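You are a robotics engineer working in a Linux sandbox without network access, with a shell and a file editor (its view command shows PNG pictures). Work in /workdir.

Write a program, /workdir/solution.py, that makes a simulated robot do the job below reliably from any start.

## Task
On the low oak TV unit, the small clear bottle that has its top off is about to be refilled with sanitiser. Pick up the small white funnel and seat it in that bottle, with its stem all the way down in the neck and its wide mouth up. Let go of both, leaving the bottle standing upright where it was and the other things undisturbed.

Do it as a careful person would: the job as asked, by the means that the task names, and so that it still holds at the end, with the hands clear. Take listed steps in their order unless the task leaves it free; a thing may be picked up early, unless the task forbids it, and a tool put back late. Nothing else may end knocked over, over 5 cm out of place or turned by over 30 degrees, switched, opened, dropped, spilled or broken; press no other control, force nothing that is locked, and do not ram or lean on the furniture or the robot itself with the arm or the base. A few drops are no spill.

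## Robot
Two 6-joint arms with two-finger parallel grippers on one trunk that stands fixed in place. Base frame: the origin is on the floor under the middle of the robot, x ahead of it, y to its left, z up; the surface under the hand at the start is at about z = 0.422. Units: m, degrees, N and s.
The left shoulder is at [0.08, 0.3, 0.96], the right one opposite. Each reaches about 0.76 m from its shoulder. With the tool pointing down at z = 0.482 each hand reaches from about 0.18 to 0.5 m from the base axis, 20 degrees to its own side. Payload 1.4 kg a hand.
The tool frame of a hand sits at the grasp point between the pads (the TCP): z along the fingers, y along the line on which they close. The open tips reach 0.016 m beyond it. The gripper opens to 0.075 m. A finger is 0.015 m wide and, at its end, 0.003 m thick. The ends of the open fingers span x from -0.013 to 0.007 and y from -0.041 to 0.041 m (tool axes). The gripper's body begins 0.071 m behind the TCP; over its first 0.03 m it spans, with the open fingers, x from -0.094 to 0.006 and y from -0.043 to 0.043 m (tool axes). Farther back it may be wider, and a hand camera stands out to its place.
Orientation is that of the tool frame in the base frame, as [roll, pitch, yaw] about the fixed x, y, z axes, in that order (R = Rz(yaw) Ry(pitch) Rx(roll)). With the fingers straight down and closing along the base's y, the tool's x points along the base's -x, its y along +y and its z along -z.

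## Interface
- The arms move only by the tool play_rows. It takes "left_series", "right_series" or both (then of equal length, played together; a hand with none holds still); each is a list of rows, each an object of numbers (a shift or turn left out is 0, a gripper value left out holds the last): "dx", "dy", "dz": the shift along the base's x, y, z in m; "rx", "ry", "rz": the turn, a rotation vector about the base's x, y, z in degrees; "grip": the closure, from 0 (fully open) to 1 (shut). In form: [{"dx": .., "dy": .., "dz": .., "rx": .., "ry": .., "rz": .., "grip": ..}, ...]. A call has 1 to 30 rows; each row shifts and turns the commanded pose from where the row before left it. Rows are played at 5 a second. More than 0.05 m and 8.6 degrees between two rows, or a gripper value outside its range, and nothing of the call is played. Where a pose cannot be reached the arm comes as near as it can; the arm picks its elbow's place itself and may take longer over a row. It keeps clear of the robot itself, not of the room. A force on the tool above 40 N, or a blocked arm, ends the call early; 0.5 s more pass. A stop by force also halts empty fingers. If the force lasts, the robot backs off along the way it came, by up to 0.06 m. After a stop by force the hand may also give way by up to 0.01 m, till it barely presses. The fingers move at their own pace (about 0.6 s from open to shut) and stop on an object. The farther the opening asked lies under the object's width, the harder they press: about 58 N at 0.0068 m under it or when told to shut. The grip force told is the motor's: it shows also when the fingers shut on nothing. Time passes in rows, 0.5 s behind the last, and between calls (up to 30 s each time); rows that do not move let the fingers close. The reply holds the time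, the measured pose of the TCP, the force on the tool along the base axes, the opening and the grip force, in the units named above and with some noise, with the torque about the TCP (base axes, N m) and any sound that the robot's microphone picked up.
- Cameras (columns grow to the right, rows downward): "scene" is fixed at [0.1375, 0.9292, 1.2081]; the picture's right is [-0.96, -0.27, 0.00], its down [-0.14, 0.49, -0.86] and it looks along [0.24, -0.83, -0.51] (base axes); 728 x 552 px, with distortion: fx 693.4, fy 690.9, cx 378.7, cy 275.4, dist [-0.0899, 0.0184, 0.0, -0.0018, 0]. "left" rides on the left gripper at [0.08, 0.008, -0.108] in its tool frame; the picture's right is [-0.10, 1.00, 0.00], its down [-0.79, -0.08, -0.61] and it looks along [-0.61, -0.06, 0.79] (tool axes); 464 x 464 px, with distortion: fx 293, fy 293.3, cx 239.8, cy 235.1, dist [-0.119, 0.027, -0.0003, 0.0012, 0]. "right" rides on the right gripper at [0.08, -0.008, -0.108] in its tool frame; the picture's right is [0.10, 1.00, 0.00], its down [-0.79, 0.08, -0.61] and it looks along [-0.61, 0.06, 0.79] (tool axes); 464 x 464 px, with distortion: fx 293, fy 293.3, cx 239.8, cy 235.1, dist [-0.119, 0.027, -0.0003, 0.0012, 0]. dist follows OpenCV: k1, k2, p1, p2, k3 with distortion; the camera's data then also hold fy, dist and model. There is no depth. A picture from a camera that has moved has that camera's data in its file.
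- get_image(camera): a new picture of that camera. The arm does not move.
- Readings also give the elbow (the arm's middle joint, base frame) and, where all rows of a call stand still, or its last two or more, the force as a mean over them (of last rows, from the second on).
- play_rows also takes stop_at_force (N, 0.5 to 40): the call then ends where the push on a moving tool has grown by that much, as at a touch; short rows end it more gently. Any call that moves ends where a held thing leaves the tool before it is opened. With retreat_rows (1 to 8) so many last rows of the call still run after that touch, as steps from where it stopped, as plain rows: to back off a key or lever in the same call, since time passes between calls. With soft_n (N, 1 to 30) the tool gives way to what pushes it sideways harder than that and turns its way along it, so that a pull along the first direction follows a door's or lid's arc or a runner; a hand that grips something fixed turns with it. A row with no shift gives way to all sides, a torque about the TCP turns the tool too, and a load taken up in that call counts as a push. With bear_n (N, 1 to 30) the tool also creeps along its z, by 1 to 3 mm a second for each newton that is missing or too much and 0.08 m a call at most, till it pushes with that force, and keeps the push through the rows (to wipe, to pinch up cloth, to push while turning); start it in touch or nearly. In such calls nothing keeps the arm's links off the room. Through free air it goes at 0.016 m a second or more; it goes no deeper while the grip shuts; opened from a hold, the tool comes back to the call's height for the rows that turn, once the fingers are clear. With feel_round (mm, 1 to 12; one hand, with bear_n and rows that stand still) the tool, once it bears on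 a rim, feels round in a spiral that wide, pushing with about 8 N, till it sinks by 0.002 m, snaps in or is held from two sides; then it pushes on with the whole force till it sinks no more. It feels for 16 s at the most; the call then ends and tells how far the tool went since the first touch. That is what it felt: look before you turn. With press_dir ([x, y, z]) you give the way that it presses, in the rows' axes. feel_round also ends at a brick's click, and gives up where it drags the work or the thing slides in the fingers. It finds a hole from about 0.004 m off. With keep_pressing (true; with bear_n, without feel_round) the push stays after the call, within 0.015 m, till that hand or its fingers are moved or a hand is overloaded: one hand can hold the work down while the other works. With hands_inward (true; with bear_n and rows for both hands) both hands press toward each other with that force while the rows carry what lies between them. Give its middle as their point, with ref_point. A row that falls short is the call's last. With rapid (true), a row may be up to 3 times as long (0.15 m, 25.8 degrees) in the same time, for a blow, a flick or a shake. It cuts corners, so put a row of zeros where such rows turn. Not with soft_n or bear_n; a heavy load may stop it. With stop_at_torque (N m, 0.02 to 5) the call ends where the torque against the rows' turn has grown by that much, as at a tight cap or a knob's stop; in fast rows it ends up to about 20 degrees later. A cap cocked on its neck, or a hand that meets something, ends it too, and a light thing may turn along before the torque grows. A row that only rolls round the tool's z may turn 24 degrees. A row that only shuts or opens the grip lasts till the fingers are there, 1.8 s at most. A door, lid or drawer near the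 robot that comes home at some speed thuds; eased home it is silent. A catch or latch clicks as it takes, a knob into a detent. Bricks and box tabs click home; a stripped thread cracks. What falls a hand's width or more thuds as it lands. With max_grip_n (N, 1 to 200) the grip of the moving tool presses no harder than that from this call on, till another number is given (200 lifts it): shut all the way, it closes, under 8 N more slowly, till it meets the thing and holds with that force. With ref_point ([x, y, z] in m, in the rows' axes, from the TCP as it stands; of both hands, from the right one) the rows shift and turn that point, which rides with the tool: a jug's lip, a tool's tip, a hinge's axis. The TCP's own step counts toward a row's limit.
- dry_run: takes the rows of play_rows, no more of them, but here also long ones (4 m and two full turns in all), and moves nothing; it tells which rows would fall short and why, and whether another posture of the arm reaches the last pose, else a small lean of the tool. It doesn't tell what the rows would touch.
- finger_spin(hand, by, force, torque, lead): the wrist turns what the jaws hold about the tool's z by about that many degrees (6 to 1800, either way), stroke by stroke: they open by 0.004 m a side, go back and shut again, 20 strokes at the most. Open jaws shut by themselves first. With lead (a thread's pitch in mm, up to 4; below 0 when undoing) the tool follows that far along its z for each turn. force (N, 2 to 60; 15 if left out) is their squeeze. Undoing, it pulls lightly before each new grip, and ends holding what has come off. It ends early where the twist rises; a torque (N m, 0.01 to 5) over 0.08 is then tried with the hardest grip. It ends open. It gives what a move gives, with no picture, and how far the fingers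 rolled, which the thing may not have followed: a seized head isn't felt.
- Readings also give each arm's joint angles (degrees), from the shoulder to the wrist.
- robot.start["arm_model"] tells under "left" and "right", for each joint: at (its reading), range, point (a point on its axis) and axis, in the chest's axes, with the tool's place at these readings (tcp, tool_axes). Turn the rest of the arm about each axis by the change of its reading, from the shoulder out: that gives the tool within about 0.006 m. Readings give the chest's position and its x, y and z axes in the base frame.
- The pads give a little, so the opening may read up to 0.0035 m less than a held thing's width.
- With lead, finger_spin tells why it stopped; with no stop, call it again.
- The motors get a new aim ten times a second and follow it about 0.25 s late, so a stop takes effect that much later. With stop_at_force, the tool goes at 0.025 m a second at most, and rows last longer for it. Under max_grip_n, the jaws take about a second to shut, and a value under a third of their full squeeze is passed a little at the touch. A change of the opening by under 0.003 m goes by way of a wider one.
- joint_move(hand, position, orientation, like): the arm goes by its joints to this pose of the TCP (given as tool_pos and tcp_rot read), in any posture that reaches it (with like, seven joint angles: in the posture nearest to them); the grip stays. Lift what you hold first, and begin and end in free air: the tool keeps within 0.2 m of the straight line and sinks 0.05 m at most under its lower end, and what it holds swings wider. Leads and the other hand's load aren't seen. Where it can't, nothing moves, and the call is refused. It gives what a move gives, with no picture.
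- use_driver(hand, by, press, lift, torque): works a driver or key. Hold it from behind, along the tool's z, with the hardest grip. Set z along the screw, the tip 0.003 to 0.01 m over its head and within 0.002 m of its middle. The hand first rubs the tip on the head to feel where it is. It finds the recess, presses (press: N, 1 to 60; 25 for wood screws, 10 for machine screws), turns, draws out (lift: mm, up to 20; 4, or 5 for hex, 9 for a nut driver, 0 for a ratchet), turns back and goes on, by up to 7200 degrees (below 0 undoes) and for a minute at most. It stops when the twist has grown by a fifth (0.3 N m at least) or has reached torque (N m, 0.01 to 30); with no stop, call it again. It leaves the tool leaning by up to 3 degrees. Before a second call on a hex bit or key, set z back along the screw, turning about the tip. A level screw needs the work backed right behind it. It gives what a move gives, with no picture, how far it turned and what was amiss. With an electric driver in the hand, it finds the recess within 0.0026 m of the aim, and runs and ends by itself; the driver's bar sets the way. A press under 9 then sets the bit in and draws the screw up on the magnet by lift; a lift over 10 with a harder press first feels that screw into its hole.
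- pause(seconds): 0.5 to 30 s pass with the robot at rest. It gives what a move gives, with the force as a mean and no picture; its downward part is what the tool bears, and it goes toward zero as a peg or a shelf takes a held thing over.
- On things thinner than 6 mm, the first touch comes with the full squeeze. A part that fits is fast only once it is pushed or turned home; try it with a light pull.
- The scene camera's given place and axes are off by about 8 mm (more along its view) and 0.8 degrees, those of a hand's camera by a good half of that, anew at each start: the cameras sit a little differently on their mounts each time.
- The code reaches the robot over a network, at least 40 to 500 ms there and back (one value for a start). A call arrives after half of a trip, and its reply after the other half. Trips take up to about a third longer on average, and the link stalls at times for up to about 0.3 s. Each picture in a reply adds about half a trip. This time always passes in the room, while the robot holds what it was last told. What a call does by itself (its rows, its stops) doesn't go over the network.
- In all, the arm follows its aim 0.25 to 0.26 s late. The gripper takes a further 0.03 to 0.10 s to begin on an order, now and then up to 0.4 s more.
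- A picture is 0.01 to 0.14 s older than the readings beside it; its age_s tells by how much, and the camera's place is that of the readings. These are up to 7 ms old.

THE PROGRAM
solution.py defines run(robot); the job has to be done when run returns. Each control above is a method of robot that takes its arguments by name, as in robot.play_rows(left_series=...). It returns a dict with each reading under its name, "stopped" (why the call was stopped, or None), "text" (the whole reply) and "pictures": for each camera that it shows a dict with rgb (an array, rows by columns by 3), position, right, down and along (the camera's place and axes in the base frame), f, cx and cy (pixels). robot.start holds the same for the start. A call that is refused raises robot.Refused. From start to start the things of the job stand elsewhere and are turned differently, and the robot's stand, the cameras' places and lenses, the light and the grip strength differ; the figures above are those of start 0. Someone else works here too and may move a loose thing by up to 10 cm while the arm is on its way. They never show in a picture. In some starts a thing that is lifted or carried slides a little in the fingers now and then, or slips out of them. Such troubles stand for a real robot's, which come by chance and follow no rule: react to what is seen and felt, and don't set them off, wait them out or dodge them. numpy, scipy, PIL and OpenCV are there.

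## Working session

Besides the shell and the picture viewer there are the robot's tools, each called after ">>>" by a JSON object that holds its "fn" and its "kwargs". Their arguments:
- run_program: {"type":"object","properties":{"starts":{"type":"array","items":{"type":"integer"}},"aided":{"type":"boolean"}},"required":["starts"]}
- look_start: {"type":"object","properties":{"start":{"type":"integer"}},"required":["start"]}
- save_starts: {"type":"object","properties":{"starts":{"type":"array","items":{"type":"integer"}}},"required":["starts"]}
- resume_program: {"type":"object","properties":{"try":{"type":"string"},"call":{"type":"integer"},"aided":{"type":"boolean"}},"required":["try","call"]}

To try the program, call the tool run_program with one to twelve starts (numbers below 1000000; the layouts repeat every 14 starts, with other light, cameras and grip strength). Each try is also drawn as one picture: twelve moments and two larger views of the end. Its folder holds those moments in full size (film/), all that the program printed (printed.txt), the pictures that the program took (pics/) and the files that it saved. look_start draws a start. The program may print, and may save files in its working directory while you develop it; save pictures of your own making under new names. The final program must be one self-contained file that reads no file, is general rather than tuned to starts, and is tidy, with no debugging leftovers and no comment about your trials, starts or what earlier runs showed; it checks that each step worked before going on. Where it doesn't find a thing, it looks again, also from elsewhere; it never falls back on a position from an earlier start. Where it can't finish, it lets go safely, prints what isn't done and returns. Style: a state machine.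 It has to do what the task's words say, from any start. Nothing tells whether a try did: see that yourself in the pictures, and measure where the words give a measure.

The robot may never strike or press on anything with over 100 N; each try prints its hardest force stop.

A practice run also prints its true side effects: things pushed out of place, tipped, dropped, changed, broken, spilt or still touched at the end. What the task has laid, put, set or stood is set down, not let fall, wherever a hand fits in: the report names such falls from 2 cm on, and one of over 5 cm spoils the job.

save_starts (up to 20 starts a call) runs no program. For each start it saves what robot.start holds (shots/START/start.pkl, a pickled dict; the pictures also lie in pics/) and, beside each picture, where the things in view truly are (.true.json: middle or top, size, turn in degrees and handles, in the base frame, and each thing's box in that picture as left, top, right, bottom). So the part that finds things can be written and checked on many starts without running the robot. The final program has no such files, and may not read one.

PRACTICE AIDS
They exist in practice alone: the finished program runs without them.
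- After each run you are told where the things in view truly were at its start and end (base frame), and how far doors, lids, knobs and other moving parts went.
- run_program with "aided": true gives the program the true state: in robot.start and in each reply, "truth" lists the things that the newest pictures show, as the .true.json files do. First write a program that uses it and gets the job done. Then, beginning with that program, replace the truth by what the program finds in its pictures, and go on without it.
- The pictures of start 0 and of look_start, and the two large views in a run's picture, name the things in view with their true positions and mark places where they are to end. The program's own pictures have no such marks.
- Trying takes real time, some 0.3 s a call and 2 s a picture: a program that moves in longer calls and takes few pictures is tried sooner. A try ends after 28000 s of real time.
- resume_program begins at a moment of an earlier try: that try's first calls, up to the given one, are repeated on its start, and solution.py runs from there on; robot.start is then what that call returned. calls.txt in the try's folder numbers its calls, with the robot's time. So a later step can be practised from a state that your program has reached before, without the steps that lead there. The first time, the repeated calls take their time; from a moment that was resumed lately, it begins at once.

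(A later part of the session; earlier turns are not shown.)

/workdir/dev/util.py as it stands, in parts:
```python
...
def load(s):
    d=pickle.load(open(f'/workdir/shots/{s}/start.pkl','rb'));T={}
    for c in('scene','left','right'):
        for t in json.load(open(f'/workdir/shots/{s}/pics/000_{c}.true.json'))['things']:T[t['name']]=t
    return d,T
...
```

```bash
cd /workdir && cat src/d_arm.py
```

```text
# ---------------------------------------------------------------- the arms

CLOSING_FORCE, HOLDING_FORCE = 6, 12
ROW_TIME = 0.2
BEND_PER_METRE = 3.5  # radians; keeps a stretched arm from whipping its elbow

# One finger in the tool frame, in mm, with y counted outward from its pad.
FINGER_EDGES = (
    [(-4.2, 0, 15), (-9.7, 0, 9), (-16.9, 0, 0), (-23, 0, -9), (-29.2, 0, -19), (-35.2, 0, -28)],
    [(7, 4.5, 13), (7, 6, 5), (7, 7.5, -5), (7, 10.7, -15), (7, 15, -25), (7, 19.1, -35)],
)
FINGER_HULL = np.array([(7, 0, 16), (-5, 0, 16), (7, 4, 15), (7, 0, -62), (7, 28, -62), (-55, 0, -62)]) / 1000
FINGER_FRAME = np.vstack([FINGER_HULL[:3] * 1000] + [along_lines(chain, 4)[0] for chain in (
    [(7, 0, -62), (7, 0, 16), (-5, 0, 16), (-35, 0, -28), (-60, 0, -50), (-94, 0, -60), (-94, 20, -60),
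     (-40, 35, -62), (7, 35, -62), (7, 17, -30), (7, 4, 15)],
    [(-40, 35, -62), (-20, 12, -20)])]) / 1000
# Balls (x, y, z, radius) round the gripper's body, its shaft, and the camera on its stalk.
HAND_BALLS = np.array(
    [(x, y, -86, 17) for x in (-8, -43, -80) for y in (-30, 0, 30)]
    + [(-43, 0, z, 31) for z in (-120, -150, -180)]
    + [(x, 0, -126, 9) for x in (0, 20, 40, 60)] + [(86, 0, -116, 24)]) / 1000


def both_fingers(points, gap):
    moved = points + np.multiply.outer(gap, [[0, 0.5, 0]])
    return np.stack([moved, moved * [1, -1, 1]], -3)


class Stopped(Exception):
    """A move was refused or ended early by the robot."""


class Arm:
    """One arm: its kinematics, and moves that allow for the friction in its joints.

    Joint angles here are: bearing, upper arm from the vertical, elbow's bend, wrist's bend,
    wrist's side bend and roll. Tool axes are the true ones, which differ from those read by `skew`.
    """

    LAG = np.radians([0.17, 0.8, 0.33, 0.45, 0.3, 0.35])  # a joint stops this far short of its aim
    MOST_LEAD = np.radians([0.5, 2.0, 1.5, 1.5, 1.0, 1.0])  # and is never aimed farther ahead than this
    RESERVE = np.radians([4.5, 1.2, 4.5, 4.5, 4.5, 4.5])  # plans keep this far from each joint's limits
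    NIMBLENESS = np.array([0.0, 0.0, 0.15, 1.0, 1.0, 0.0])  # how much each is used for the smallest moves

    def __init__(self, robot, name):
        self.robot, self.name = robot, name
        model = robot.start["arm_model"][name]
        moving = [0, 1, 3, 4, 5, 6]
        chest = np.array(robot.start["chest position"])
        points, tcp = np.array(model["point"])[moving] + chest, np.array(model["tcp"]) + chest
        tool = Rotation.from_matrix(np.array(model["tool_axes"]).T).as_matrix()
        wrist = points[5] + tool[:, 2] * ((points[4] - points[5]) @ tool[:, 2])
        self.base = at_height(points[0], points[1, 2])
        self.links = length(np.diff([self.base, *points[1:4], wrist], axis=0))
        self.wrist = (wrist - tcp) @ tool
        self.skew = np.eye(3)
        at = self.solve(tcp, tool)[0]
        signs = np.sign(dot(self.chain(at)[3], np.array(model["axis"])[moving]))
        spans = np.radians(np.array(model["range"]) - np.array(model["at"])[:, None])[moving]
        self.limits = np.sort(at[:, None] + signs[:, None] * spans).T
        self.mount = None  # how far the camera sits from its given place, in the tool frame
        self.finger_views = []
        self.table_error = 0.0  # how much too high its readings put the table
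        self.read(robot.start)
        self.aim, self.aim_known = self.joints, False
        view = View(robot.start["pictures"][name])
        self.camera_pos, self.camera_axes = (view.pos - self.pos) @ self.read_rot, self.read_rot.T @ view.axes

    def read(self, reply):
        self.pos = np.array(reply[self.name + "_tool_pos"], float)
        self.read_rot = Rotation.from_euler("xyz", reply[self.name + "_tcp_rot"], degrees=True).as_matrix()
        self.gap = reply[self.name + "_finger_gap"]
        self.motors = list(reply[self.name + "_joint angles"])

    @property
    def rot(self):
        return self.read_rot @ self.skew

    @property
    def joints(self):
        return self.solve(self.pos, self.rot)[0]

    def to_tool(self, pose):
        return Pose((pose.pos - self.pos) @ self.rot, pose.axis @ self.rot)

    def from_tool(self, pose):
        return Pose(self.pos + self.rot @ pose.pos, self.rot @ pose.axis)

    def solve(self, pos, rot):
        """Joint angles for tool poses, and the reach that is left at each."""
        rot = rot @ self.skew.T
        wrist = pos + rot @ self.wrist - self.base
        around = np.arctan2(wrist[..., 1], wrist[..., 0])
        ahead, side = bearing(around), bearing(around + np.pi / 2)
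        z = rot[..., 2]
        pitch = np.arctan2(dot(z, ahead), z[..., 2]) % (2 * np.pi)
        side_bend = np.arcsin(np.clip(dot(z, side), -1, 1))
        level_y = unit(side - z * dot(z, side)[..., None])
        roll = np.arctan2(dot(np.cross(level_y, rot[..., 1]), z), dot(level_y, rot[..., 1]))
        offset, upper, fore, last = self.links
        out = dot(wrist, ahead) - offset - last * np.sin(pitch)
        rise = wrist[..., 2] - last * np.cos(pitch)
        span = np.hypot(out, rise)
        elbow = np.arccos(np.clip((span ** 2 - upper ** 2 - fore ** 2) / (2 * upper * fore), -1, 1))
        shoulder = np.arctan2(out, rise) - np.arctan2(fore * np.sin(elbow), upper + fore * np.cos(elbow))
        joints = np.stack([around, shoulder, elbow, pitch - shoulder - elbow, side_bend, roll], -1)
        return joints, upper + fore - span

    def chain(self, joints):
        """Tool position and axes as they would be read, then the joints' places and axes."""
        around, shoulder, elbow, bend, side_bend, roll = np.moveaxis(joints, -1, 0)[..., None]
        ahead, side = bearing(around[..., 0]), bearing(around[..., 0] + np.pi / 2)
        places = [self.base + 0 * ahead]
        for link, pitch in zip(self.links, (np.pi / 2, shoulder, shoulder + elbow, shoulder + elbow + bend)):
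            way = ahead * np.sin(pitch) + UP * np.cos(pitch)
            places.append(places[-1] + link * way)
        z = way * np.cos(side_bend) + side * np.sin(side_bend)
        level_y = side * np.cos(side_bend) - way * np.sin(side_bend)
        y = level_y * np.cos(roll) + np.cross(z, level_y) * np.sin(roll)
        rot = np.stack([np.cross(y, z), y, z], -1)
        axes = [UP + 0 * ahead, side, side, side, np.cross(way, side), z]
        return places[-1] - rot @ self.wrist, rot, np.stack(places + places[-1:], -2), np.stack(axes, -2)

    def can_take(self, joints, spare, with_reserve=False):
        least, margins = (0.004, self.RESERVE) if with_reserve else (-0.002, self.RESERVE / 4)
        toward_chest = joints[..., 1] / 2 - joints[..., 0] * np.sign(self.base[1])
        in_range = np.all((joints > self.limits[0] + margins) & (joints < self.limits[1] - margins), -1)
        return (spare > least) & in_range & (toward_chest < np.radians(104) - margins[0])

    def levers(self, joints, point):
        """How a point in the tool frame moves for each radian of each joint, and how the tool turns."""
        pos, rot, places, axes = self.chain(joints)
        return np.cross(axes, pos + rot @ self.skew @ point - places), axes

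    def balls(self, joints, gap, held=None):
        """Centres and radii of balls that cover the fingers, the hand, a held funnel and the forearm."""
        pos, rot, places, axes = self.chain(joints)
        fingers = both_fingers(FINGER_FRAME, gap + np.zeros(len(pos))).reshape(len(pos), -1, 3)
        solid = np.vstack([HAND_BALLS] + ([np.r_[held.pos - 0.018 * held.axis, 0.03]] if held else []))
        hand = [pos[:, None] + part @ np.swapaxes(rot @ self.skew, 1, 2) for part in (fingers, solid[:, :3])]
        elbow, bend, wrist = (places[:, k] for k in (2, 3, 4))
        motor = wrist - 0.058 * axes[:, 4]
        links = [motor, (motor + bend) / 2] + [bend + (elbow - bend) * share for share in (0, 0.2, 0.4, 0.6)]
        radii = np.r_[np.zeros(fingers.shape[1]), solid[:, 3], np.full(len(links), 0.045)]
        return np.concatenate(hand + [np.stack(links, 1)], 1), radii

    def line(self, pos, rot, start=None):
        """Joint angles along a straight move, and whether the arm can make it."""
        start_pos, start_rot = start or (self.pos, self.rot)
        shares = np.linspace(0, 1, 9)[:, None]
        rots = turn(shares * Rotation.from_matrix(rot @ start_rot.T).as_rotvec()) @ start_rot
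        joints, spare = self.solve(start_pos + shares * (pos - start_pos), rots)
        return joints, self.can_take(joints, spare)[1:].all()

    def play(self, rows, **options):
        for first in range(0, len(rows), 30):
            try:
                reply = self.robot.play_rows(**{self.name + "_series": rows[first:first + 30]}, **options)
            except self.robot.Refused as refusal:
                self.aim, self.aim_known = self.joints, False
                raise Stopped(str(refusal)) from refusal
            self.read(reply)
            if reply["stopped"] or "out of reach" in reply["text"]:
                self.aim, self.aim_known = self.joints, False
                raise Stopped(reply["stopped"] or "out of reach")

    def settle_aim(self):
        """Command the pose that the hand has, in free air; only then is it known exactly what the motors aim at."""
        joints, angles = self.joints, Rotation.from_matrix(self.read_rot).as_euler("xyz", degrees=True)
        try:
            self.read(self.robot.joint_move(hand=self.name, position=self.pos.tolist(),
                                            orientation=angles.tolist(), like=self.motors))
        except self.robot.Refused:
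            return
        self.aim, self.aim_known = joints, True

    def follow(self, path, speed, creeping=False):
        """Move along a path of joint angles, aiming each joint ahead by what it will lag.

        When creeping, each joint is instead aimed on from its last aim, so that one that has stuck comes loose.
        """
        path = np.vstack([self.joints, path])
        pos, rot = self.chain(path)[:2]
        turned = Rotation.from_matrix(rot[1:] @ np.swapaxes(rot[:-1], -1, -2)).magnitude()
        bent = np.abs(np.diff(path[:, 1:4], axis=0)).max(axis=1)
        spans = [length(np.diff(pos, axis=0)) / speed, turned / np.radians(25), bent / (BEND_PER_METRE * speed)]
        times = np.r_[0, np.cumsum(np.max(spans, axis=0))]
        moments = np.linspace(0, times[-1], 2 + int(times[-1] / ROW_TIME))
        steps = np.column_stack([np.interp(moments, times, angles) for angles in path.T])
        aims, lead = [self.aim], self.aim - self.joints
        kept = np.clip(lead, -self.MOST_LEAD, self.MOST_LEAD)
        least, most = (np.minimum(kept, 0), np.maximum(kept, 0)) if creeping else (-self.LAG, self.LAG)
        for before, after in zip(steps, steps[1:]):
            lead = np.clip(lead + 6 * (after - before), least, most)
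            aims.append(np.clip(after + lead, self.limits[0] + 0.003, self.limits[1] - 0.003))
        pos, rot = self.chain(np.array(aims))[:2]
        turns = Rotation.from_matrix(rot[1:] @ np.swapaxes(rot[:-1], -1, -2)).as_rotvec(degrees=True)
        rows = [dict(zip(("dx", "dy", "dz", "rx", "ry", "rz"), row))
                for row in np.hstack([np.diff(pos, axis=0), turns]).tolist()]
        self.aim = aims[-1]
        self.play(rows + [{"dx": 0.0}] * 2)
        trace("follow", move=self.chain(path[-1])[0] - self.chain(path[0])[0], miss=self.pos - self.chain(path[-1])[0], jm=np.degrees(self.joints - path[-1]) / 1000, lag=np.degrees(self.aim - self.joints) / 1000)

    def move(self, pos, rot, speed=0.04):
        path, possible = self.line(pos, rot)
        if possible:
            self.follow(path, speed)
        return possible

    def shift(self, by, point=np.zeros(3), speed=0.04):
        """Move a point of the tool frame straight. Near full stretch the tool tilts a little to spare the elbow."""
        path = [self.joints]
        for _ in range(12):
            levers, axes = self.levers(path[-1], point)
            shares = np.linalg.solve(np.eye(6) + 10 * axes @ axes.T, levers)
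            path.append(path[-1] + shares @ np.linalg.solve(levers.T @ shares, by / 12))
        possible = self.can_take(path[-1], 0)
        if possible:
            self.follow(path, speed)
        return possible

    def creep(self, point, by, ways, drop=0.0):
        """Move such a point slightly along two ways, and lower it along its arc round the shoulder."""
        levers = self.levers(self.joints, point)[0]
        shares = self.NIMBLENESS[:, None] * (levers @ ways)
        change = shares @ np.linalg.solve(ways.T @ levers.T @ shares + 4e-4 * np.eye(2), by @ ways)
        change[1] = -drop / levers[1, 2]
        self.follow(self.joints + change, 0.03, creeping=True)

    def trim(self, point, target, ways, tolerance):
        """Creep till such a point is at the target, along two ways."""
        for _ in range(6):
            miss = target - self.pos - self.rot @ point
            if length(miss @ ways) < tolerance:
                break
            self.creep(point, 0.8 * miss, ways)

    def bears_down(self):
        """Whether the shoulder is aimed farther down than its friction explains."""
        return (self.aim - self.joints)[1] > 1.2 * self.LAG[1]

    def set_fingers(self, gap):
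        self.play([{"grip": 1 - gap / OPEN_GAP}] + [{"dx": 0.0}] * 3, max_grip_n=CLOSING_FORCE)

    def shut(self):
        self.set_fingers(0.0)
        self.play([{"dx": 0.0}] * 3)
        self.play([{"grip": 1.0}] + [{"dx": 0.0}] * 3, max_grip_n=HOLDING_FORCE)

    def holds_something(self):
        self.play([{"grip": 1.0}] + [{"dx": 0.0}] * 5)
        return self.gap > 0.0006

    def look(self):
        """A picture from this hand, with the camera put where it truly is and the hand blanked."""
        view = View(self.robot.get_image(camera=self.name)["pictures"][self.name])
        self.read_rot = view.axes @ self.camera_axes.T
        self.pos = view.pos - self.read_rot @ self.camera_pos
        view.pos, view.axes = self.camera_pos, self.camera_axes
        if self.gap > 0.06 and len(self.finger_views) < 4:
            self.finger_views.append(finger_scores(view, self.gap))
            scores = np.sum(self.finger_views, axis=0)
            self.mount = MOUNT_SHIFTS[scores > scores.max() - 0.01 * len(self.finger_views)].mean(axis=0)
        view.pos = view.pos + self.mount
        for finger in both_fingers(FINGER_HULL, self.gap):
            view.blank(finger)
        view.blank(lattice([0.007, -0.06], [-0.075, 0.075], [-0.062, -0.1]))
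        view.pos, view.axes = self.pos + self.rot @ view.pos, self.rot @ view.axes
        return view

    def level(self, view, seen, true=UP):
        """Correct the tool's axes and the view by a seen direction whose true one is known."""
        fix = turn(turn_onto(seen, true)) if degrees_between(seen, true) < 10 else np.eye(3)
        self.skew = self.read_rot.T @ fix @ self.rot
        view.pos, view.axes = self.pos + fix @ (view.pos - self.pos), fix @ view.axes
        return lambda pose: Pose(self.pos + fix @ (pose.pos - self.pos), fix @ pose.axis)


MOUNT_SHIFTS = lattice(np.arange(-10, 10.1, 1), np.arange(-8, 8.1, 0.5), np.arange(-13, 13.1, 1)) / 1000


def finger_scores(view, gap):
    """How well the fingers' edges fit a picture, given in the tool frame, for each shift of the camera."""
    brightness = view.rgb.mean(axis=2)
    scores = 0
    for edge, outward in zip(FINGER_EDGES, (-1, 1)):
        for points, side in zip(both_fingers(along_lines(edge, 2)[0] / 1000, gap), (1, -1)):
            pixels = view.project(points - MOUNT_SHIFTS[:, None])
            across = unit(view.project(points + [0, 0.001 * side * outward, 0]) - view.project(points))
            inner, outer = sample(view.rgb, pixels - across), sample(view.rgb, pixels + across)
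            dark = (sample(brightness, pixels - 4 * across) < 90) & (sample(view.wood, pixels - 4 * across) < 0.5)
            contrast = length(outer - inner)
            scores += (dark * contrast / (contrast + 25)).mean(axis=1) / 4
    return scores - 0.01 * dot(MOUNT_SHIFTS, MOUNT_SHIFTS) / 0.006 ** 2
```

```bash
cd /workdir && cat src/f_plan.py && cat src/a_head.py | head -40 && cat dev/sum.sh
```

```text
# ---------------------------------------------------------------- grips and plans

SPINS = np.radians(np.arange(0, 360, 4.0))
STAND_OFF = 0.085  # from a place of work to where the hand first looks at it
FINGERTIP = np.array([0.001, 0.0, 0.016])  # midway between the two, in the tool frame
FINGER_LINE = unit(np.array([0.3, 0.0, 0.95]))  # the way the fingers point, in the tool frame
WALL_SLOPE = np.radians(27)  # of the funnel's wall near the rim, from its axis
STOP_COST = 10  # what putting the funnel down on the way weighs against awkward poses
FAILURE_COST = 6  # and what a grip weighs that has just failed

# A way to hold the funnel: its pose in the tool frame, the fingers' opening round it, and what speaks against it.
Grip = namedtuple("Grip", "hold opening cost")
# An arm grips the funnel so and takes it there. A tug only slides it along the table.
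Leg = namedtuple("Leg", "arm grip target is_tug", defaults=[False])


def across_rim(slant, depth, cost):
    """Both fingers outside the rim, so far beyond it and leaning so far from the funnel's axis."""
    return Grip(Pose(FINGERTIP - depth * FINGER_LINE, np.array([-np.sin(slant), 0.0, -np.cos(slant)])), 0.061, cost)


def on_wall(slant, side, askew=0.0, bite=0.011):
    """One finger in the mouth and one outside, leaning so far along the wall and so far across it.

    Fingers that are askew must bite deeper, since the funnel slides back as they turn it square.
    """
    down_wall, outward = np.array([np.sin(slant), 0.0, np.cos(slant)]), np.array([0.0, side, 0.0])
    sine, cosine = np.sin(WALL_SLOPE + askew), np.cos(WALL_SLOPE + askew)
    wedge = 0.02 * askew
    rim = FINGERTIP - (bite + 0.008 * np.sin(askew)) * FINGER_LINE - outward * wedge / 2
    hold = Pose(rim - FUNNEL_RADIUS * (cosine * outward - sine * down_wall), -cosine * down_wall - sine * outward)
    return Grip(hold, 0.022 + wedge, 3 + 4 * (slant - 0.3) ** 2 + 30 * askew ** 2)


def on_stem(slant):
    """Both fingertips on the stem."""
    axis = np.array([-np.sin(slant), 0.0, -np.cos(slant)])
    return Grip(Pose(FINGERTIP - 0.0045 * FINGER_LINE + 0.035 * axis, axis), 0.019, 4)


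GRIPS = ([across_rim(slant, 0.014, 0) for slant in np.radians(np.arange(10, 62, 4))]
         + [across_rim(slant, 0.008, 1.5) for slant in np.radians(np.arange(-30, 135, 6))]
         + [on_wall(slant, side) for slant in np.radians(np.arange(-12, 50, 10)) for side in (1, -1)]
         + [on_wall(slant, side, askew) for slant, side, askew in lattice([0.1, 0.5], [1, -1], [0.35, 0.6, 0.85])]
         + [on_stem(slant) for slant in np.radians(np.arange(100, 285, 12))])
# These take only the brink of the rim: they reach farther, but aren't trusted to carry the funnel.
TUGS = [on_wall(*lean, bite=0.005) for lean in lattice([0.0, 0.3, 0.6], [1, -1], [0.0, 0.2, 0.4, 0.6])]


def can_seat(hold):
    """Whether a hold leaves the stem free and is firm enough to steer it."""
    return (hold.pos - FINGERTIP) @ hold.axis < 0.022 and abs(hold.axis[1]) < 0.68


def seated_in(bottle):
    return Pose(bottle.pos + bottle.axis * SEAT, bottle.axis)


def on_table(funnel):
    return funnel.pos[2] < TABLE_Z + BOTTLE_HEIGHT - 0.015


def way_out(rot):
    """The direction in which the hand leaves a place: between straight up and straight back."""
    return unit(UP - rot[..., 2])


def tool_poses(room, arm, grips, target, spins=SPINS):
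    """For each grip, the tool's poses round the axis of a funnel at the target, and how awkward each is."""
    frames = np.array([frame_along(grip.hold.axis).T for grip in grips])
    rots = frame_along(target.axis) @ turn(spins[:, None] * UP) @ frames[:, None]
    pos = target.pos - np.einsum("gsij,gj->gsi", rots, [grip.hold.pos for grip in grips])
    openings = np.array([[grip.opening] for grip in grips])
    upward = rots[..., 2, :]
    half_widths = FINGER_FRAME[:, 1] + openings[..., None] / 2
    fingers = (upward * [1, 0, 1]) @ FINGER_FRAME.T - np.abs(upward[..., 1:2]) * half_widths
    body = upward @ HAND_BALLS[:, :3].T - HAND_BALLS[:, 3] - 0.008
    over_table = pos[..., 2] + np.minimum(fingers.min(axis=-1), body.min(axis=-1)) - TABLE_Z
    camera_rise = np.degrees(np.arcsin(unit(pos + rots @ arm.camera_pos - target.pos)[..., 2]))
    able = (over_table > 0) & (upward[..., 2] < -0.3)
    if not on_table(target):
        able &= (camera_rise > -5) & (camera_rise < 55) & np.array([[can_seat(grip.hold)] for grip in grips])
    joints, spare = arm.solve(pos[able] + UP * arm.table_error * on_table(target), rots[able])
    back_joints, back_spare = arm.solve(pos[able] + STAND_OFF * way_out(rots[able]), rots[able])
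    reached = arm.can_take(joints, spare, True) & arm.can_take(back_joints, back_spare, True)
    able[able] = reached
    costs = np.full(able.shape, np.inf)
    if able.any():
        joints, spare, rise = joints[reached], spare[reached], camera_rise[able]
        gap = np.minimum(room.clearance(*arm.balls(joints, openings[np.nonzero(able)[0], 0]), on_table(target)),
                         room.clearance(*arm.balls(back_joints[reached], OPEN_GAP)) + 0.005)
        shoulder_left = np.degrees(arm.limits[1, 1] - joints[:, 1])
        wants = [(0.035 - spare) / 0.015, (0.05 - gap) / 0.016, (0.012 - over_table[able]) / 0.005,
                 (0.02 - gap) / 0.003 * on_table(target),
                 (11 - shoulder_left) / 4.5, 4.5 - shoulder_left, np.abs(joints[:, 4]) / 0.8, np.abs(joints[:, 5]) / 2,
                 (15 - rise) / 15, (rise - 30) / 20 * (not on_table(target))]
        costs[able] = np.where(gap > 0.008, np.sum(np.maximum(wants, 0) ** 2, axis=0), np.inf)
    return pos, rots, costs


def best_pose(room, arm, grip, target):
    """The least awkward tool pose for the target, or None."""
    pos, rots, costs = (values[0] for values in tool_poses(room, arm, [grip], target))
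    return (pos[costs.argmin()], rots[costs.argmin()]) if np.isfinite(costs.min()) else None


def free_of(room, spots):
    """Those of the spots on the table that are clear of the things and of the front edge."""
    away, wall = room.wall
    things = np.array([post.top for post in room.posts] + [room.bottle.pos])
    clear = length((spots[:, None] - things) * LEVEL).min(axis=1) > 0.07
    return spots[clear & (spots @ away > wall - TABLE_DEPTH + 0.065)]


def resting_places(room):
    """Ways to put the funnel down on the table, in front of the things."""
    away, wall = room.wall
    along = np.cross(UP, away)
    things = np.array([post.top for post in room.posts] + [room.bottle.pos]) @ along
    spots = lattice(wall - TABLE_DEPTH + np.array([0.07, 0.105, 0.14]),
                    np.arange(things.min() + 0.04, things.max() + 0.02, 0.035)) @ [away, along]
    stances = [STANDING] + [lying(angle) for angle in np.arange(12) * np.pi / 6]
    return [Pose(spot + stance.pos + 0.02 * stance.axis * LEVEL, stance.axis)
            for spot in free_of(room, spots) for stance in stances]


def tipped(place):
    """The funnel on its rim, turned up just so far that it will roll over into the lying pose."""
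    dip = np.radians(18)
    return Pose(at_height(place.pos, TABLE_Z + FUNNEL_RADIUS * np.cos(dip)),
                unit(place.axis * LEVEL) * np.cos(dip) - UP * np.sin(dip))


def distrust(arm, grip, failures):
    """What the legs that have failed say against a grip."""
    return sum(FAILURE_COST * np.exp(-(degrees_between(grip.hold.axis, leg.grip.hold.axis) / 15) ** 2)
               for leg in failures if leg.arm is arm and leg.grip.opening == grip.opening)


def plan_tug(room, arm, failures):
    """What it costs to draw the funnel a little nearer to an arm, and that leg."""
    funnel = room.funnel
    costs = tool_poses(room, arm, TUGS, funnel)[2].min(axis=1)
    costs += [STOP_COST + grip.cost + distrust(arm, grip, failures) for grip in TUGS]
    spots = free_of(room, funnel.pos + 0.06 * bearing(SPINS))
    spot = min(spots, key=lambda spot: length(spot - arm.base), default=funnel.pos)
    helps = length(spot - arm.base) < length(funnel.pos - arm.base) - 0.015
    return costs.min() if helps else np.inf, Leg(arm, TUGS[costs.argmin()], Pose(spot, funnel.axis), True)


def plan(room, arms, failures, first_arm=None, holding=None):
    """The first leg of the easiest way to the bottle, with stops on the table where no grip serves both ends."""
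    options = [(arm, grip) for arm in arms for grip in GRIPS]
    dislike = np.array([grip.cost + distrust(arm, grip, failures) for arm, grip in options])

    def costs(target):
        return np.concatenate([tool_poses(room, arm, GRIPS, target, SPINS[::2])[2].min(axis=1) for arm in arms])

    if holding:
        firsts, at_start = [(first_arm, holding)], np.zeros(1)
    else:
        firsts = options
        at_start = dislike + costs(room.funnel) + [0 if first_arm in (arm, None) else np.inf for arm, _ in options]
        tug_cost, tug = min((plan_tug(room, arm, failures) for arm in arms if first_arm in (arm, None)),
                            key=lambda option: option[0])
        if tug_cost < at_start.min():
            return tug
    if at_start.min() == np.inf:
        return None

    def first_leg(target, at_target):
        if on_table(target):
            doubt = sum(FAILURE_COST / 2 for leg in failures if length(leg.target.pos - target.pos) < 0.03)
        else:
            doubt = distrust(first_arm, holding, failures) if holding else 0
        return at_start + doubt + (tool_poses(room, first_arm, [holding], target)[2].min() if holding else at_target)

    targets = [seated_in(room.bottle)]
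    table = [costs(targets[0])]
    if first_leg(targets[0], table[0]).min() > STOP_COST + at_start.min() + table[0].min() + 2:
        targets += resting_places(room)
        table += [costs(target) for target in targets[1:]]
    table = np.array(table)
    legs = (dislike + table[:, None] + table).min(axis=-1) + STOP_COST
    rest = np.r_[0, np.full(len(targets) - 1, np.inf)]
    for _ in range(3):
        rest = np.minimum(rest, (legs + rest).min(axis=1))
    ends = list(zip(targets, table, rest))
    if not can_seat(holding.hold) if holding else room.funnel.axis[2] < 0:
        ends += [(tipped(place), costs(tipped(place)), cost) for place, _, cost in ends if place.axis[2] < 0.8]
    total = np.array([first_leg(target, at_target) + cost for target, at_target, cost in ends])
    end, option = np.unravel_index(total.argmin(), total.shape)
    trace("cost", total=round(total.min(), 1), rest=round(ends[end][2], 1))
    return Leg(*firsts[option], ends[end][0]) if np.isfinite(total.min()) else None
"""Seat the small white funnel in the open clear bottle on the TV unit.

The table is surveyed from both hands and the fixed camera. A planner picks a hand and a grip (across
the rim, on the wall or on the stem), with stops on the table where no grip serves both ends. Funnel,
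bottle and fingers are located by fitting their outlines to the pictures, and the last centimetres of
each move are steered by the hand's own camera. `Job` is the state machine. Lengths are in metres.
"""
from collections import namedtuple

import cv2
import numpy as np
from scipy.spatial.transform import Rotation

UP = np.array([0.0, 0.0, 1.0])
LEVEL = np.array([1.0, 1.0, 0.0])
TABLE_Z = 0.422
TABLE_DEPTH = 0.37  # from its front edge to the wall
TABLE_AREA = ((0.20, -0.42), (0.80, 0.40))  # the part of the room that is searched
FUNNEL_HEIGHT, FUNNEL_RADIUS = 0.0475, 0.024
BOTTLE_HEIGHT = 0.091
SEAT = 0.0255  # height of a seated funnel's rim over the neck
OPEN_GAP = 0.075

Pose = namedtuple("Pose", "pos axis")  # middle of a round thing's mouth, and the way it faces


# ---------------------------------------------------------------- geometry

def unit(v):
    return v / np.maximum(np.linalg.norm(v, axis=-1, keepdims=True), 1e-12)


def length(v):
    return np.linalg.norm(v, axis=-1)


def dot(a, b):
    return np.sum(a * b, axis=-1)


#!/bin/bash
# one line of states per try
bash /workdir/dev/keep.sh
for d in /workdir/runs/$1_start*; do echo -n "$(basename $d): "; grep -E "^==|^  plan|Error|stopped|cpu" $d/trace.txt | sed -E "s/^== ([a-z_]+) call ([0-9]+).*/\1/; s/^  plan \('(.)[a-z]*', '(.)', '[^']*', '[^']*', (-?[0-9]+), '\[[^ ]* [^ ]* (...).*/(\1\2\3>\4)/; s/^  plan None/(none)/" | tr '\n' ' '; grep "^==" $d/trace.txt | tail -1 | grep -o "t=[0-9]*"; done
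```

```bash
cd /workdir && ls runs/036_start81 && grep -n "^==" runs/036_start81/trace.txt | sed -n 1,60p | cut -c1-110 && cat dev/hook.py | head -80
```

```text
calls.txt
film
film.png
log.pkl
pics
printed.txt
solution.py
trace.txt
1:== survey call 0 t=0 left [415.8 149.4 760.1] gap 75.0 held None
9:== choose call 13 t=23 left [310.8 329.9 800.9] gap 75.0 held None
13:== approach call 14 t=55 right [281.5 -298.4 800.8] gap 74.9 held None
16:== reach call 16 t=60 right [382.0 10.3 546.7] gap 74.9 held None
28:== grip call 26 t=75 right [419.7 27.3 459.4] gap 61.2 held None
37:== carry call 36 t=89 right [420.8 27.8 478.8] gap 44.9 held [-6.2 0.1 4.4]<yaw 180 tilt 133>
42:== align call 39 t=102 right [581.0 -119.4 614.0] gap 45.4 held [-6.4 -0.1 4.8]<yaw -180 tilt 133>
51:== enter call 43 t=110 right [619.6 -123.2 566.1] gap 45.4 held [-6.4 -0.1 4.8]<yaw -180 tilt 133>
94:== withdraw call 59 t=128 right [621.7 -123.6 550.1] gap 45.3 held [-1.3 -0.1 -3.2]<yaw -178 tilt 136>
99:== align call 61 t=136 right [617.1 -124.6 556.1] gap 45.3 held [-7.0 0.1 4.7]<yaw -179 tilt 121>
100:== recover call 61 t=136 right [617.1 -124.6 556.1] gap 45.3 held [-7.0 0.1 4.7]<yaw -179 tilt 121>
103:== choose call 64 t=149 right [595.0 -117.4 641.8] gap 45.0 held [-7.0 0.1 4.7]<yaw -179 tilt 121>
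106:== carry call 64 t=149 right [595.0 -117.4 641.8] gap 45.0 held [-7.0 0.1 4.7]<yaw -179 tilt 121>
109:== set_down call 67 t=167 right [458.3 -26.9 533.2] gap 44.9 held [-6.3 0.0 2.5]<yaw -180 tilt 120>
117:== survey call 76 t=185 right [452.3 -24.6 520.7] gap 74.4 held None
125:== choose call 88 t=209 right [281.4 -298.2 800.8] gap 74.4 held None
128:== approach call 88 t=209 right [281.4 -298.2 800.8] gap 74.4 held None
131:== reach call 91 t=247 right [445.7 -22.7 536.1] gap 74.4 held None
143:== grip call 101 t=260 right [461.9 -20.8 451.0] gap 61.4 held None
148:== carry call 108 t=271 right [459.3 -23.9 467.2] gap 44.6 held [1.1 0.0 6.8]<yaw -178 tilt 133>
153:== align call 111 t=284 right [587.3 -123.6 621.1] gap 44.6 held [0.8 0.2 7.2]<yaw -178 tilt 133>
162:== enter call 115 t=304 right [624.6 -123.2 572.8] gap 44.6 held [0.5 0.2 7.3]<yaw -178 tilt 132>
174:== withdraw call 119 t=309 right [623.9 -122.1 560.4] gap 44.6 held [0.6 0.3 7.1]<yaw -178 tilt 132>
179:== enter call 121 t=311 right [619.7 -123.0 567.4] gap 44.6 held [0.8 0.3 7.1]<yaw -178 tilt 132>
226:== withdraw call 139 t=349 right [634.9 -122.5 557.0] gap 44.5 held [0.4 0.3 7.2]<yaw -177 tilt 132>
231:== enter call 141 t=350 right [631.1 -122.5 566.5] gap 44.5 held [0.4 0.2 7.1]<yaw -177 tilt 132>
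237:== withdraw call 143 t=353 right [654.6 -106.7 590.7] gap 44.6 held [-0.3 0.1 6.5]<yaw -174 tilt 132>
242:== recover call 145 t=362 right [664.0 -102.2 613.6] gap 44.6 held [-0.3 0.0 6.6]<yaw -174 tilt 133>
245:== choose call 148 t=370 right [630.4 -96.9 685.5] gap 44.3 held [-0.3 0.0 6.6]<yaw -174 tilt 133>
248:== carry call 148 t=370 right [630.4 -96.9 685.5] gap 44.3 held [-0.3 0.0 6.6]<yaw -174 tilt 133>
253:== align call 150 t=376 right [598.1 -137.3 610.6] gap 44.3 held [-0.2 0.0 6.2]<yaw -169 tilt 132>
262:== enter call 154 t=382 right [622.6 -125.3 565.5] gap 44.3 held [-0.3 -0.0 6.1]<yaw -169 tilt 132>
293:== insert call 166 t=393 right [621.9 -124.3 547.6] gap 44.3 held [0.1 -0.1 5.3]<yaw -169 tilt 131>
304:== check call 174 t=408 right [595.9 -133.1 602.9] gap 74.8 held None
309:== finish call 175 t=408 right [595.3 -133.6 602.6] gap 74.8 held None
import pickle as _pk, time as _tm, traceback as _tb
_LOG = []; _TR = open("trace.txt", "w") if __name__ != "core" else None
_LAST = {}; _COUNT = {}; _MAX_SURVEYS = 10
def _f(v, k=1000): return "[" + " ".join("%.1f" % (x * k) for x in v) + "]"
def _p(p):
    if not p: return "None"
    if p.axis[2] > .9: return _f(p.pos) + _f(np.degrees(p.axis[:2]), 1)
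    return _f(p.pos) + "<yaw %.0f tilt %.0f>" % (np.degrees(np.arctan2(p.axis[1], p.axis[0])), np.degrees(np.arccos(p.axis[2])))
def _say(*a):
    print(*a, file=_TR, flush=True)
def _truth():
    out = ""
    for t in _LAST.get("truth", []):
        if t["name"] == "small funnel": out += " TF%s t%s" % ([round(c * 1000) for c in t["centre"]], t["tilt"])
        if t["name"] == "small white-topped spray bottle": out += " TB%s t%s" % ([round(c * 1000) for c in t["centre"][:2]], t["tilt"])
    return out
def trace(tag, **k):
    n = len(_LOG)
    if tag == "state":
        a = k["job"].arm
        _COUNT[k["name"]] = _COUNT.get(k["name"], 0) + 1
        if _COUNT.get("survey", 0) > _MAX_SURVEYS or _COUNT.get("align", 0) > 9: raise RuntimeError("dev abort")
        _say("== %s call %d t=%.0f %s %s gap %.1f held %s" % (k["name"], n, _LAST.get("clock", 0), a.name, _f(a.pos), a.gap * 1000, _p(k["job"].held)))
    elif tag in ("find_near", "track"):
        _say("  #%d %s %s %.2f %s d%s" % (n, tag, "F" if k["shape"] is FUNNEL else "B", k["agree"], _p(k["pose"]), _f(k["pose"].pos - k["expected"].pos) if k["pose"] else ""), _truth())
        _FITS.append((n, tag, "F" if k["shape"] is FUNNEL else "B", k["view"].pos, k["view"].axes, k["pose"] and tuple(k["pose"]), k["agree"], tuple(k["expected"]), np.packbits(k["view"].free > .5)))
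    elif tag == "room":
        r = k["room"]
        _FITS.append((n, "room", "R", [(v.pos, v.axes, np.packbits(v.free > .5)) for v in k["views"]], None, None, 0, None))
        _say("  room F", _p(r.funnel), "B", _p(r.bottle), [_f(p.top) for p in r.posts], r.wall and (round(np.degrees(np.arctan2(r.wall[0][1], r.wall[0][0]))), round(r.wall[1], 3)), _truth())
    elif tag == "plan":
        l = k["leg"]
        _say("  plan", l and (l.arm.name, "T" if l.is_tug else "A" if l.grip.opening > .06 else "C" if l.grip.opening < .02 else "B" if l.grip.opening < .023 else "DEFG"[np.searchsorted([.03, .035, .04], l.grip.opening)], _f(l.grip.hold.pos), _f(l.grip.hold.axis, 100), round(np.degrees(np.arctan2(-l.grip.hold.axis[0], -l.grip.hold.axis[2]))), _p(l.target)))
    else:
        _say("  " + tag, *["%s %s" % (a, _p(b) if isinstance(b, Pose) else _f(b) if isinstance(b, np.ndarray) else b) for a, b in k.items()])
_FITS = []
class _Spy:
    def __init__(self, robot): self._r = robot; self.start = robot.start; self.Refused = robot.Refused
    def __getattr__(self, name):
        def call(**k):
            r = getattr(self._r, name)(**k)
            _LAST.update({a: r[a] for a in ("truth", "clock") if a in r})
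            _LOG.append((name, k, _slim(r)))
            return r
        return call
def _slim(r):
    r = dict(r)
    r["pictures"] = {c: {a: b for a, b in p.items() if a != "rgb"} for c, p in (r.get("pictures") or {}).items()}
    return r
_run = run
def run(robot):
    t0 = _tm.process_time()
    try:
        _run(_Spy(robot))
    except Exception:
        _say(_tb.format_exc()); print(_tb.format_exc()[-60:])
    finally:
        _say("cpu %.0f" % (_tm.process_time() - t0))
        _pk.dump(dict(start=_slim(robot.start), log=_LOG, fits=_FITS), open("log.pkl", "wb"))
```

```bash
cd /workdir && sed -n 162,241p runs/036_start81/trace.txt | grep -v " track " | cut -c1-190; cd dev; python3 - <<'E'
import pickle,numpy as np
L=pickle.load(open('../runs/036_start81/log.pkl','rb'))['log']
for i in range(113,146):
    n,k,r=L[i]
    if n=='play_rows':
        rows=k.get('right_series')
        d=np.array([[x.get(a,0) for a in ('dx','dy','dz','rx','ry','rz')] for x in rows]).sum(0)
        print(i+1,len(rows),np.round(d[:3]*1000,1),np.round(d[3:],2),r['right_joint angles'],r['right_force'],np.round(np.array(r['right_tool_pos'])*1000,1))
E
```

```text
== enter call 115 t=304 right [624.6 -123.2 572.8] gap 44.6 held [0.5 0.2 7.3]<yaw -178 tilt 132>
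  enter miss [10.3 -1.2] height 13.7
  follow move [5.9 3.8 -5.8] miss [2.9 -0.2 1.0] jm [-0.1 1.4 -3.1 1.7 -0.3 0.2] lag [-0.1 -0.6 2.8 -2.2 0.6 -0.6]
  neck depth -9.1 miss [8.4 2.0 9.2] tilt 1.8
  enter miss [-0.9 -1.6] height 9.1
  follow move [-1.7 0.2 -1.3] miss [-6.4 -3.0 -6.1] jm [-0.1 -0.2 1.5 -0.0 0.4 -0.6] lag [-0.0 0.0 0.0 0.0 0.3 -0.1]
  neck depth -1.3 miss [-2.7 -0.4 1.3] tilt 2.1
  enter miss [3.1 0.7] height 1.3
== withdraw call 119 t=309 right [623.9 -122.1 560.4] gap 44.6 held [0.6 0.3 7.1]<yaw -178 tilt 132>
  follow move [0.5 0.4 12.7] miss [-3.7 -1.7 -5.7] jm [-0.0 0.3 0.6 -0.3 0.2 0.0] lag [0.2 -1.1 -0.2 0.8 -0.5 0.3]
  neck depth -6.7 miss [-7.1 -2.2 6.5] tilt 3.1
== enter call 121 t=311 right [619.7 -123.0 567.4] gap 44.6 held [0.8 0.3 7.1]<yaw -178 tilt 132>
  enter miss [11.0 2.0] height 6.7
  follow move [12.7 3.3 1.4] miss [0.5 0.3 -2.5] jm [0.0 1.1 -1.6 0.4 -0.1 0.2] lag [-0.2 -0.3 1.3 -0.9 0.4 -0.6]
  neck depth -6.7 miss [6.6 4.6 6.8] tilt 1.1
  enter miss [-1.0 2.6] height 6.7
  follow move [0.1 -1.4 0.4] miss [-0.3 -0.3 -0.8] jm [-0.1 0.1 -0.2 0.1 0.3 -0.4] lag [-0.2 -0.1 0.7 -0.4 -0.3 -0.2]
  neck depth -6.8 miss [4.6 3.2 6.8] tilt 0.6
  enter miss [0.9 2.1] height 6.8
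  follow move [1.8 -0.4 1.4] miss [2.9 1.1 1.9] jm [-0.1 1.9 -4.7 3.0 0.2 -0.0] lag [-0.2 -1.9 4.8 -3.3 -0.4 -0.4]
  neck depth -10.0 miss [8.3 3.8 10.1] tilt 0.6
  enter miss [-0.1 1.1] height 10.0
  follow move [-0.2 -0.7 -0.6] miss [3.6 0.3 2.0] jm [-0.1 1.5 -3.4 1.4 -0.2 -0.1] lag [-0.2 -2.2 4.9 -2.9 -0.2 -0.3]
  neck depth -11.3 miss [10.6 2.6 11.3] tilt 1.4
  enter miss [-0.6 -0.9] height 11.3
  follow move [-2.4 -0.5 -3.0] miss [-3.0 -2.4 -4.8] jm [-0.1 0.7 -0.6 0.6 0.0 -0.1] lag [-0.1 -1.1 2.1 -1.4 -0.0 -0.2]
  neck depth -3.0 miss [3.0 -0.3 3.1] tilt 1.3
  enter miss [0.9 -0.5] height 3.0
  follow move [2.0 1.2 2.3] miss [1.8 0.5 1.3] jm [-0.0 0.6 -1.4 0.5 -0.1 -0.1] lag [-0.2 -1.5 2.8 -1.6 0.1 -0.2]
  neck depth -8.8 miss [3.3 1.4 8.9] tilt 1.3
  enter miss [3.7 0.9] height 8.8
  follow move [3.3 0.3 -1.0] miss [2.7 1.3 1.0] jm [0.0 2.0 -4.3 1.8 0.0 -0.1] lag [-0.2 -1.2 4.0 -2.2 0.3 -0.3]
  neck depth -9.9 miss [9.5 5.7 10.2] tilt 0.9
  enter miss [-1.5 2.4] height 9.9
  follow move [-1.0 -1.8 -0.8] miss [-3.4 -2.1 -6.6] jm [-0.1 1.7 -2.1 1.0 0.1 -0.2] lag [-0.2 -1.7 3.6 -1.4 -0.1 -0.2]
  neck depth -0.8 miss [4.8 0.6 1.0] tilt 1.0
  enter miss [-2.0 -0.4] height 0.8
  follow move [-1.9 -0.8 -3.0] miss [3.0 0.9 2.9] jm [0.0 0.8 -2.1 0.8 -0.1 -0.1] lag [-0.2 -0.8 2.3 -0.4 0.0 -0.2]
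  neck depth -0.1 miss [5.9 0.1 0.2] tilt 1.1
  enter miss [-3.1 -1.3] height 0.1
== withdraw call 139 t=349 right [634.9 -122.5 557.0] gap 44.5 held [0.4 0.3 7.2]<yaw -177 tilt 132>
  follow move [0.8 0.6 14.0] miss [-3.9 -0.9 -4.1] jm [0.0 1.4 -2.4 2.1 0.1 0.3] lag [0.1 -2.2 2.7 -1.7 -0.4 0.1]
  neck depth -8.0 miss [1.6 -3.2 8.1] tilt 1.8
== enter call 141 t=350 right [631.1 -122.5 566.5] gap 44.5 held [0.4 0.2 7.1]<yaw -177 tilt 132>
  enter miss [4.2 -4.6] height 8.0
  follow move [2.0 5.7 -0.1] miss [21.9 9.7 25.5] jm [-0.0 -0.4 -3.2 -1.3 -0.0 -0.1] lag [0.2 1.2 2.8 0.9 0.3 -0.0]
  neck depth -33.3 miss [30.9 16.8 34.1] tilt 7.0
== withdraw call 143 t=353 right [654.6 -106.7 590.7] gap 44.6 held [-0.3 0.1 6.5]<yaw -174 tilt 132>
  follow move [0.2 0.1 3.0] miss [11.9 5.0 21.9] jm [-0.1 -0.7 -3.0 1.7 0.0 0.3] lag [0.2 -0.1 3.3 -1.2 -0.3 0.1]
  neck depth -57.2 miss [39.0 22.4 57.2] tilt 9.6
114 5 [  1.7   5.3 -15.8] [ 0.2  -1.69 -0.16] [24.2, 99.5, 0.0, 36.2, 11.2, 123.8, 36.3] [-3.2, -2.3, 2.9] [ 625.6 -123.7  573.2]
116 7 [ 4.8  3.6 -7.3] [ 1.07 -1.04  1.2 ] [24.2, 103.4, 0.0, 29.9, 11.8, 123.6, 36.2] [0.2, -0.1, 0.7] [ 633.4 -119.6  568. ]
118 3 [-4.7 -1.1 -1.5] [-0.45  1.65  0.18] [24.2, 103.0, 0.0, 31.9, 11.9, 123.0, 35.7] [-3.7, -1.2, 1.7] [ 624.6 -122.3  560.4]
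120 4 [ 1.5  2.2 19.1] [-0.58  0.17 -0.8 ] [24.3, 100.5, 0.0, 35.0, 12.8, 123.3, 36.2] [3.2, 0.1, -4.3] [ 620.7 -123.4  567.5]
122 8 [  5.1  -1.8 -15.8] [ 1.11 -1.06  1.26] [24.0, 103.7, 0.0, 29.3, 12.2, 122.5, 35.4] [4.8, 2.6, -3.4] [ 632.9 -119.4  566.3]
124 3 [-0.4 -2.9  0.5] [-0.81 -0.08 -0.53] [24.0, 103.6, 0.0, 29.6, 12.1, 122.8, 35.1] [-1.1, -0.1, 1.1] [ 631.8 -120.7  565.7]
126 3 [3.3 0.2 2.9] [-0.01 -0.81 -0.23] [24.0, 105.0, 0.0, 26.1, 14.0, 123.0, 35.1] [3.6, 1.6, -1.7] [ 635.8 -119.6  568.7]
128 3 [3.8 1.  3.5] [ 0.02 -0.51 -0.13] [24.0, 106.4, 0.0, 23.2, 15.1, 123.4, 35.1] [3.1, 0.5, -2.0] [ 638.5 -120.   569.7]
130 3 [-4.  -0.5 -6.4] [-0.11  1.11  0.24] [23.9, 106.8, 0.0, 23.8, 15.3, 123.3, 35.1] [0.0, 0.2, -0.4] [ 632.3 -122.8  561.6]
132 3 [2.6 1.4 3. ] [ 0.29 -0.46  0.06] [23.9, 107.1, 0.0, 22.6, 15.7, 123.3, 35.1] [2.3, 0.9, -1.1] [ 635.4 -121.   564.9]
134 4 [ 0.1  0.1 -8.4] [ 0.4  -0.27  0.45] [23.9, 109.3, 0.0, 18.6, 16.0, 123.0, 34.8] [-4.4, -1.2, 3.7] [ 640.6 -119.1  564.9]
136 3 [-3.  -3.7 -2.1] [-0.99  0.61 -0.46] [23.8, 109.6, 0.0, 19.6, 15.6, 123.4, 34.6] [0.2, 1.0, -0.7] [ 635.6 -122.9  557.4]
138 3 [-2.4 -1.1 -3.7] [-0.15  0.34 -0.  ] [23.9, 109.2, 0.0, 20.5, 14.8, 123.5, 34.7] [1.5, -0.1, -0.1] [ 635.6 -122.7  557.1]
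140 4 [ 6.4  7.2 24.4] [-0.09 -0.43 -0.64] [24.1, 107.8, 0.0, 20.1, 19.2, 123.9, 35.4] [2.7, 0.0, -3.0] [ 631.8 -122.7  566.9]
142 4 [ -6.7   4.7 -16.2] [0.56 0.52 1.05] [24.5, 108.0, 0.0, 16.1, 17.1, 123.7, 35.4] [-0.2, -1.8, 5.4] [ 655.  -107.1  591.8]
144 3 [25.6 10.6 38.9] [ 1.75 -4.7  -0.77] [24.5, 106.0, 0.0, 15.4, 18.0, 123.9, 35.9] [-2.3, -1.4, 2.9] [ 666.7 -101.6  615.6]
146 6 [0. 0. 0.] [0. 0. 0.] [24.6, 107.4, 0.0, 15.0, 19.1, 123.9, 35.9] [-1.1, 0.6, 0.8] [ 657.4 -105.7  601.5]
```

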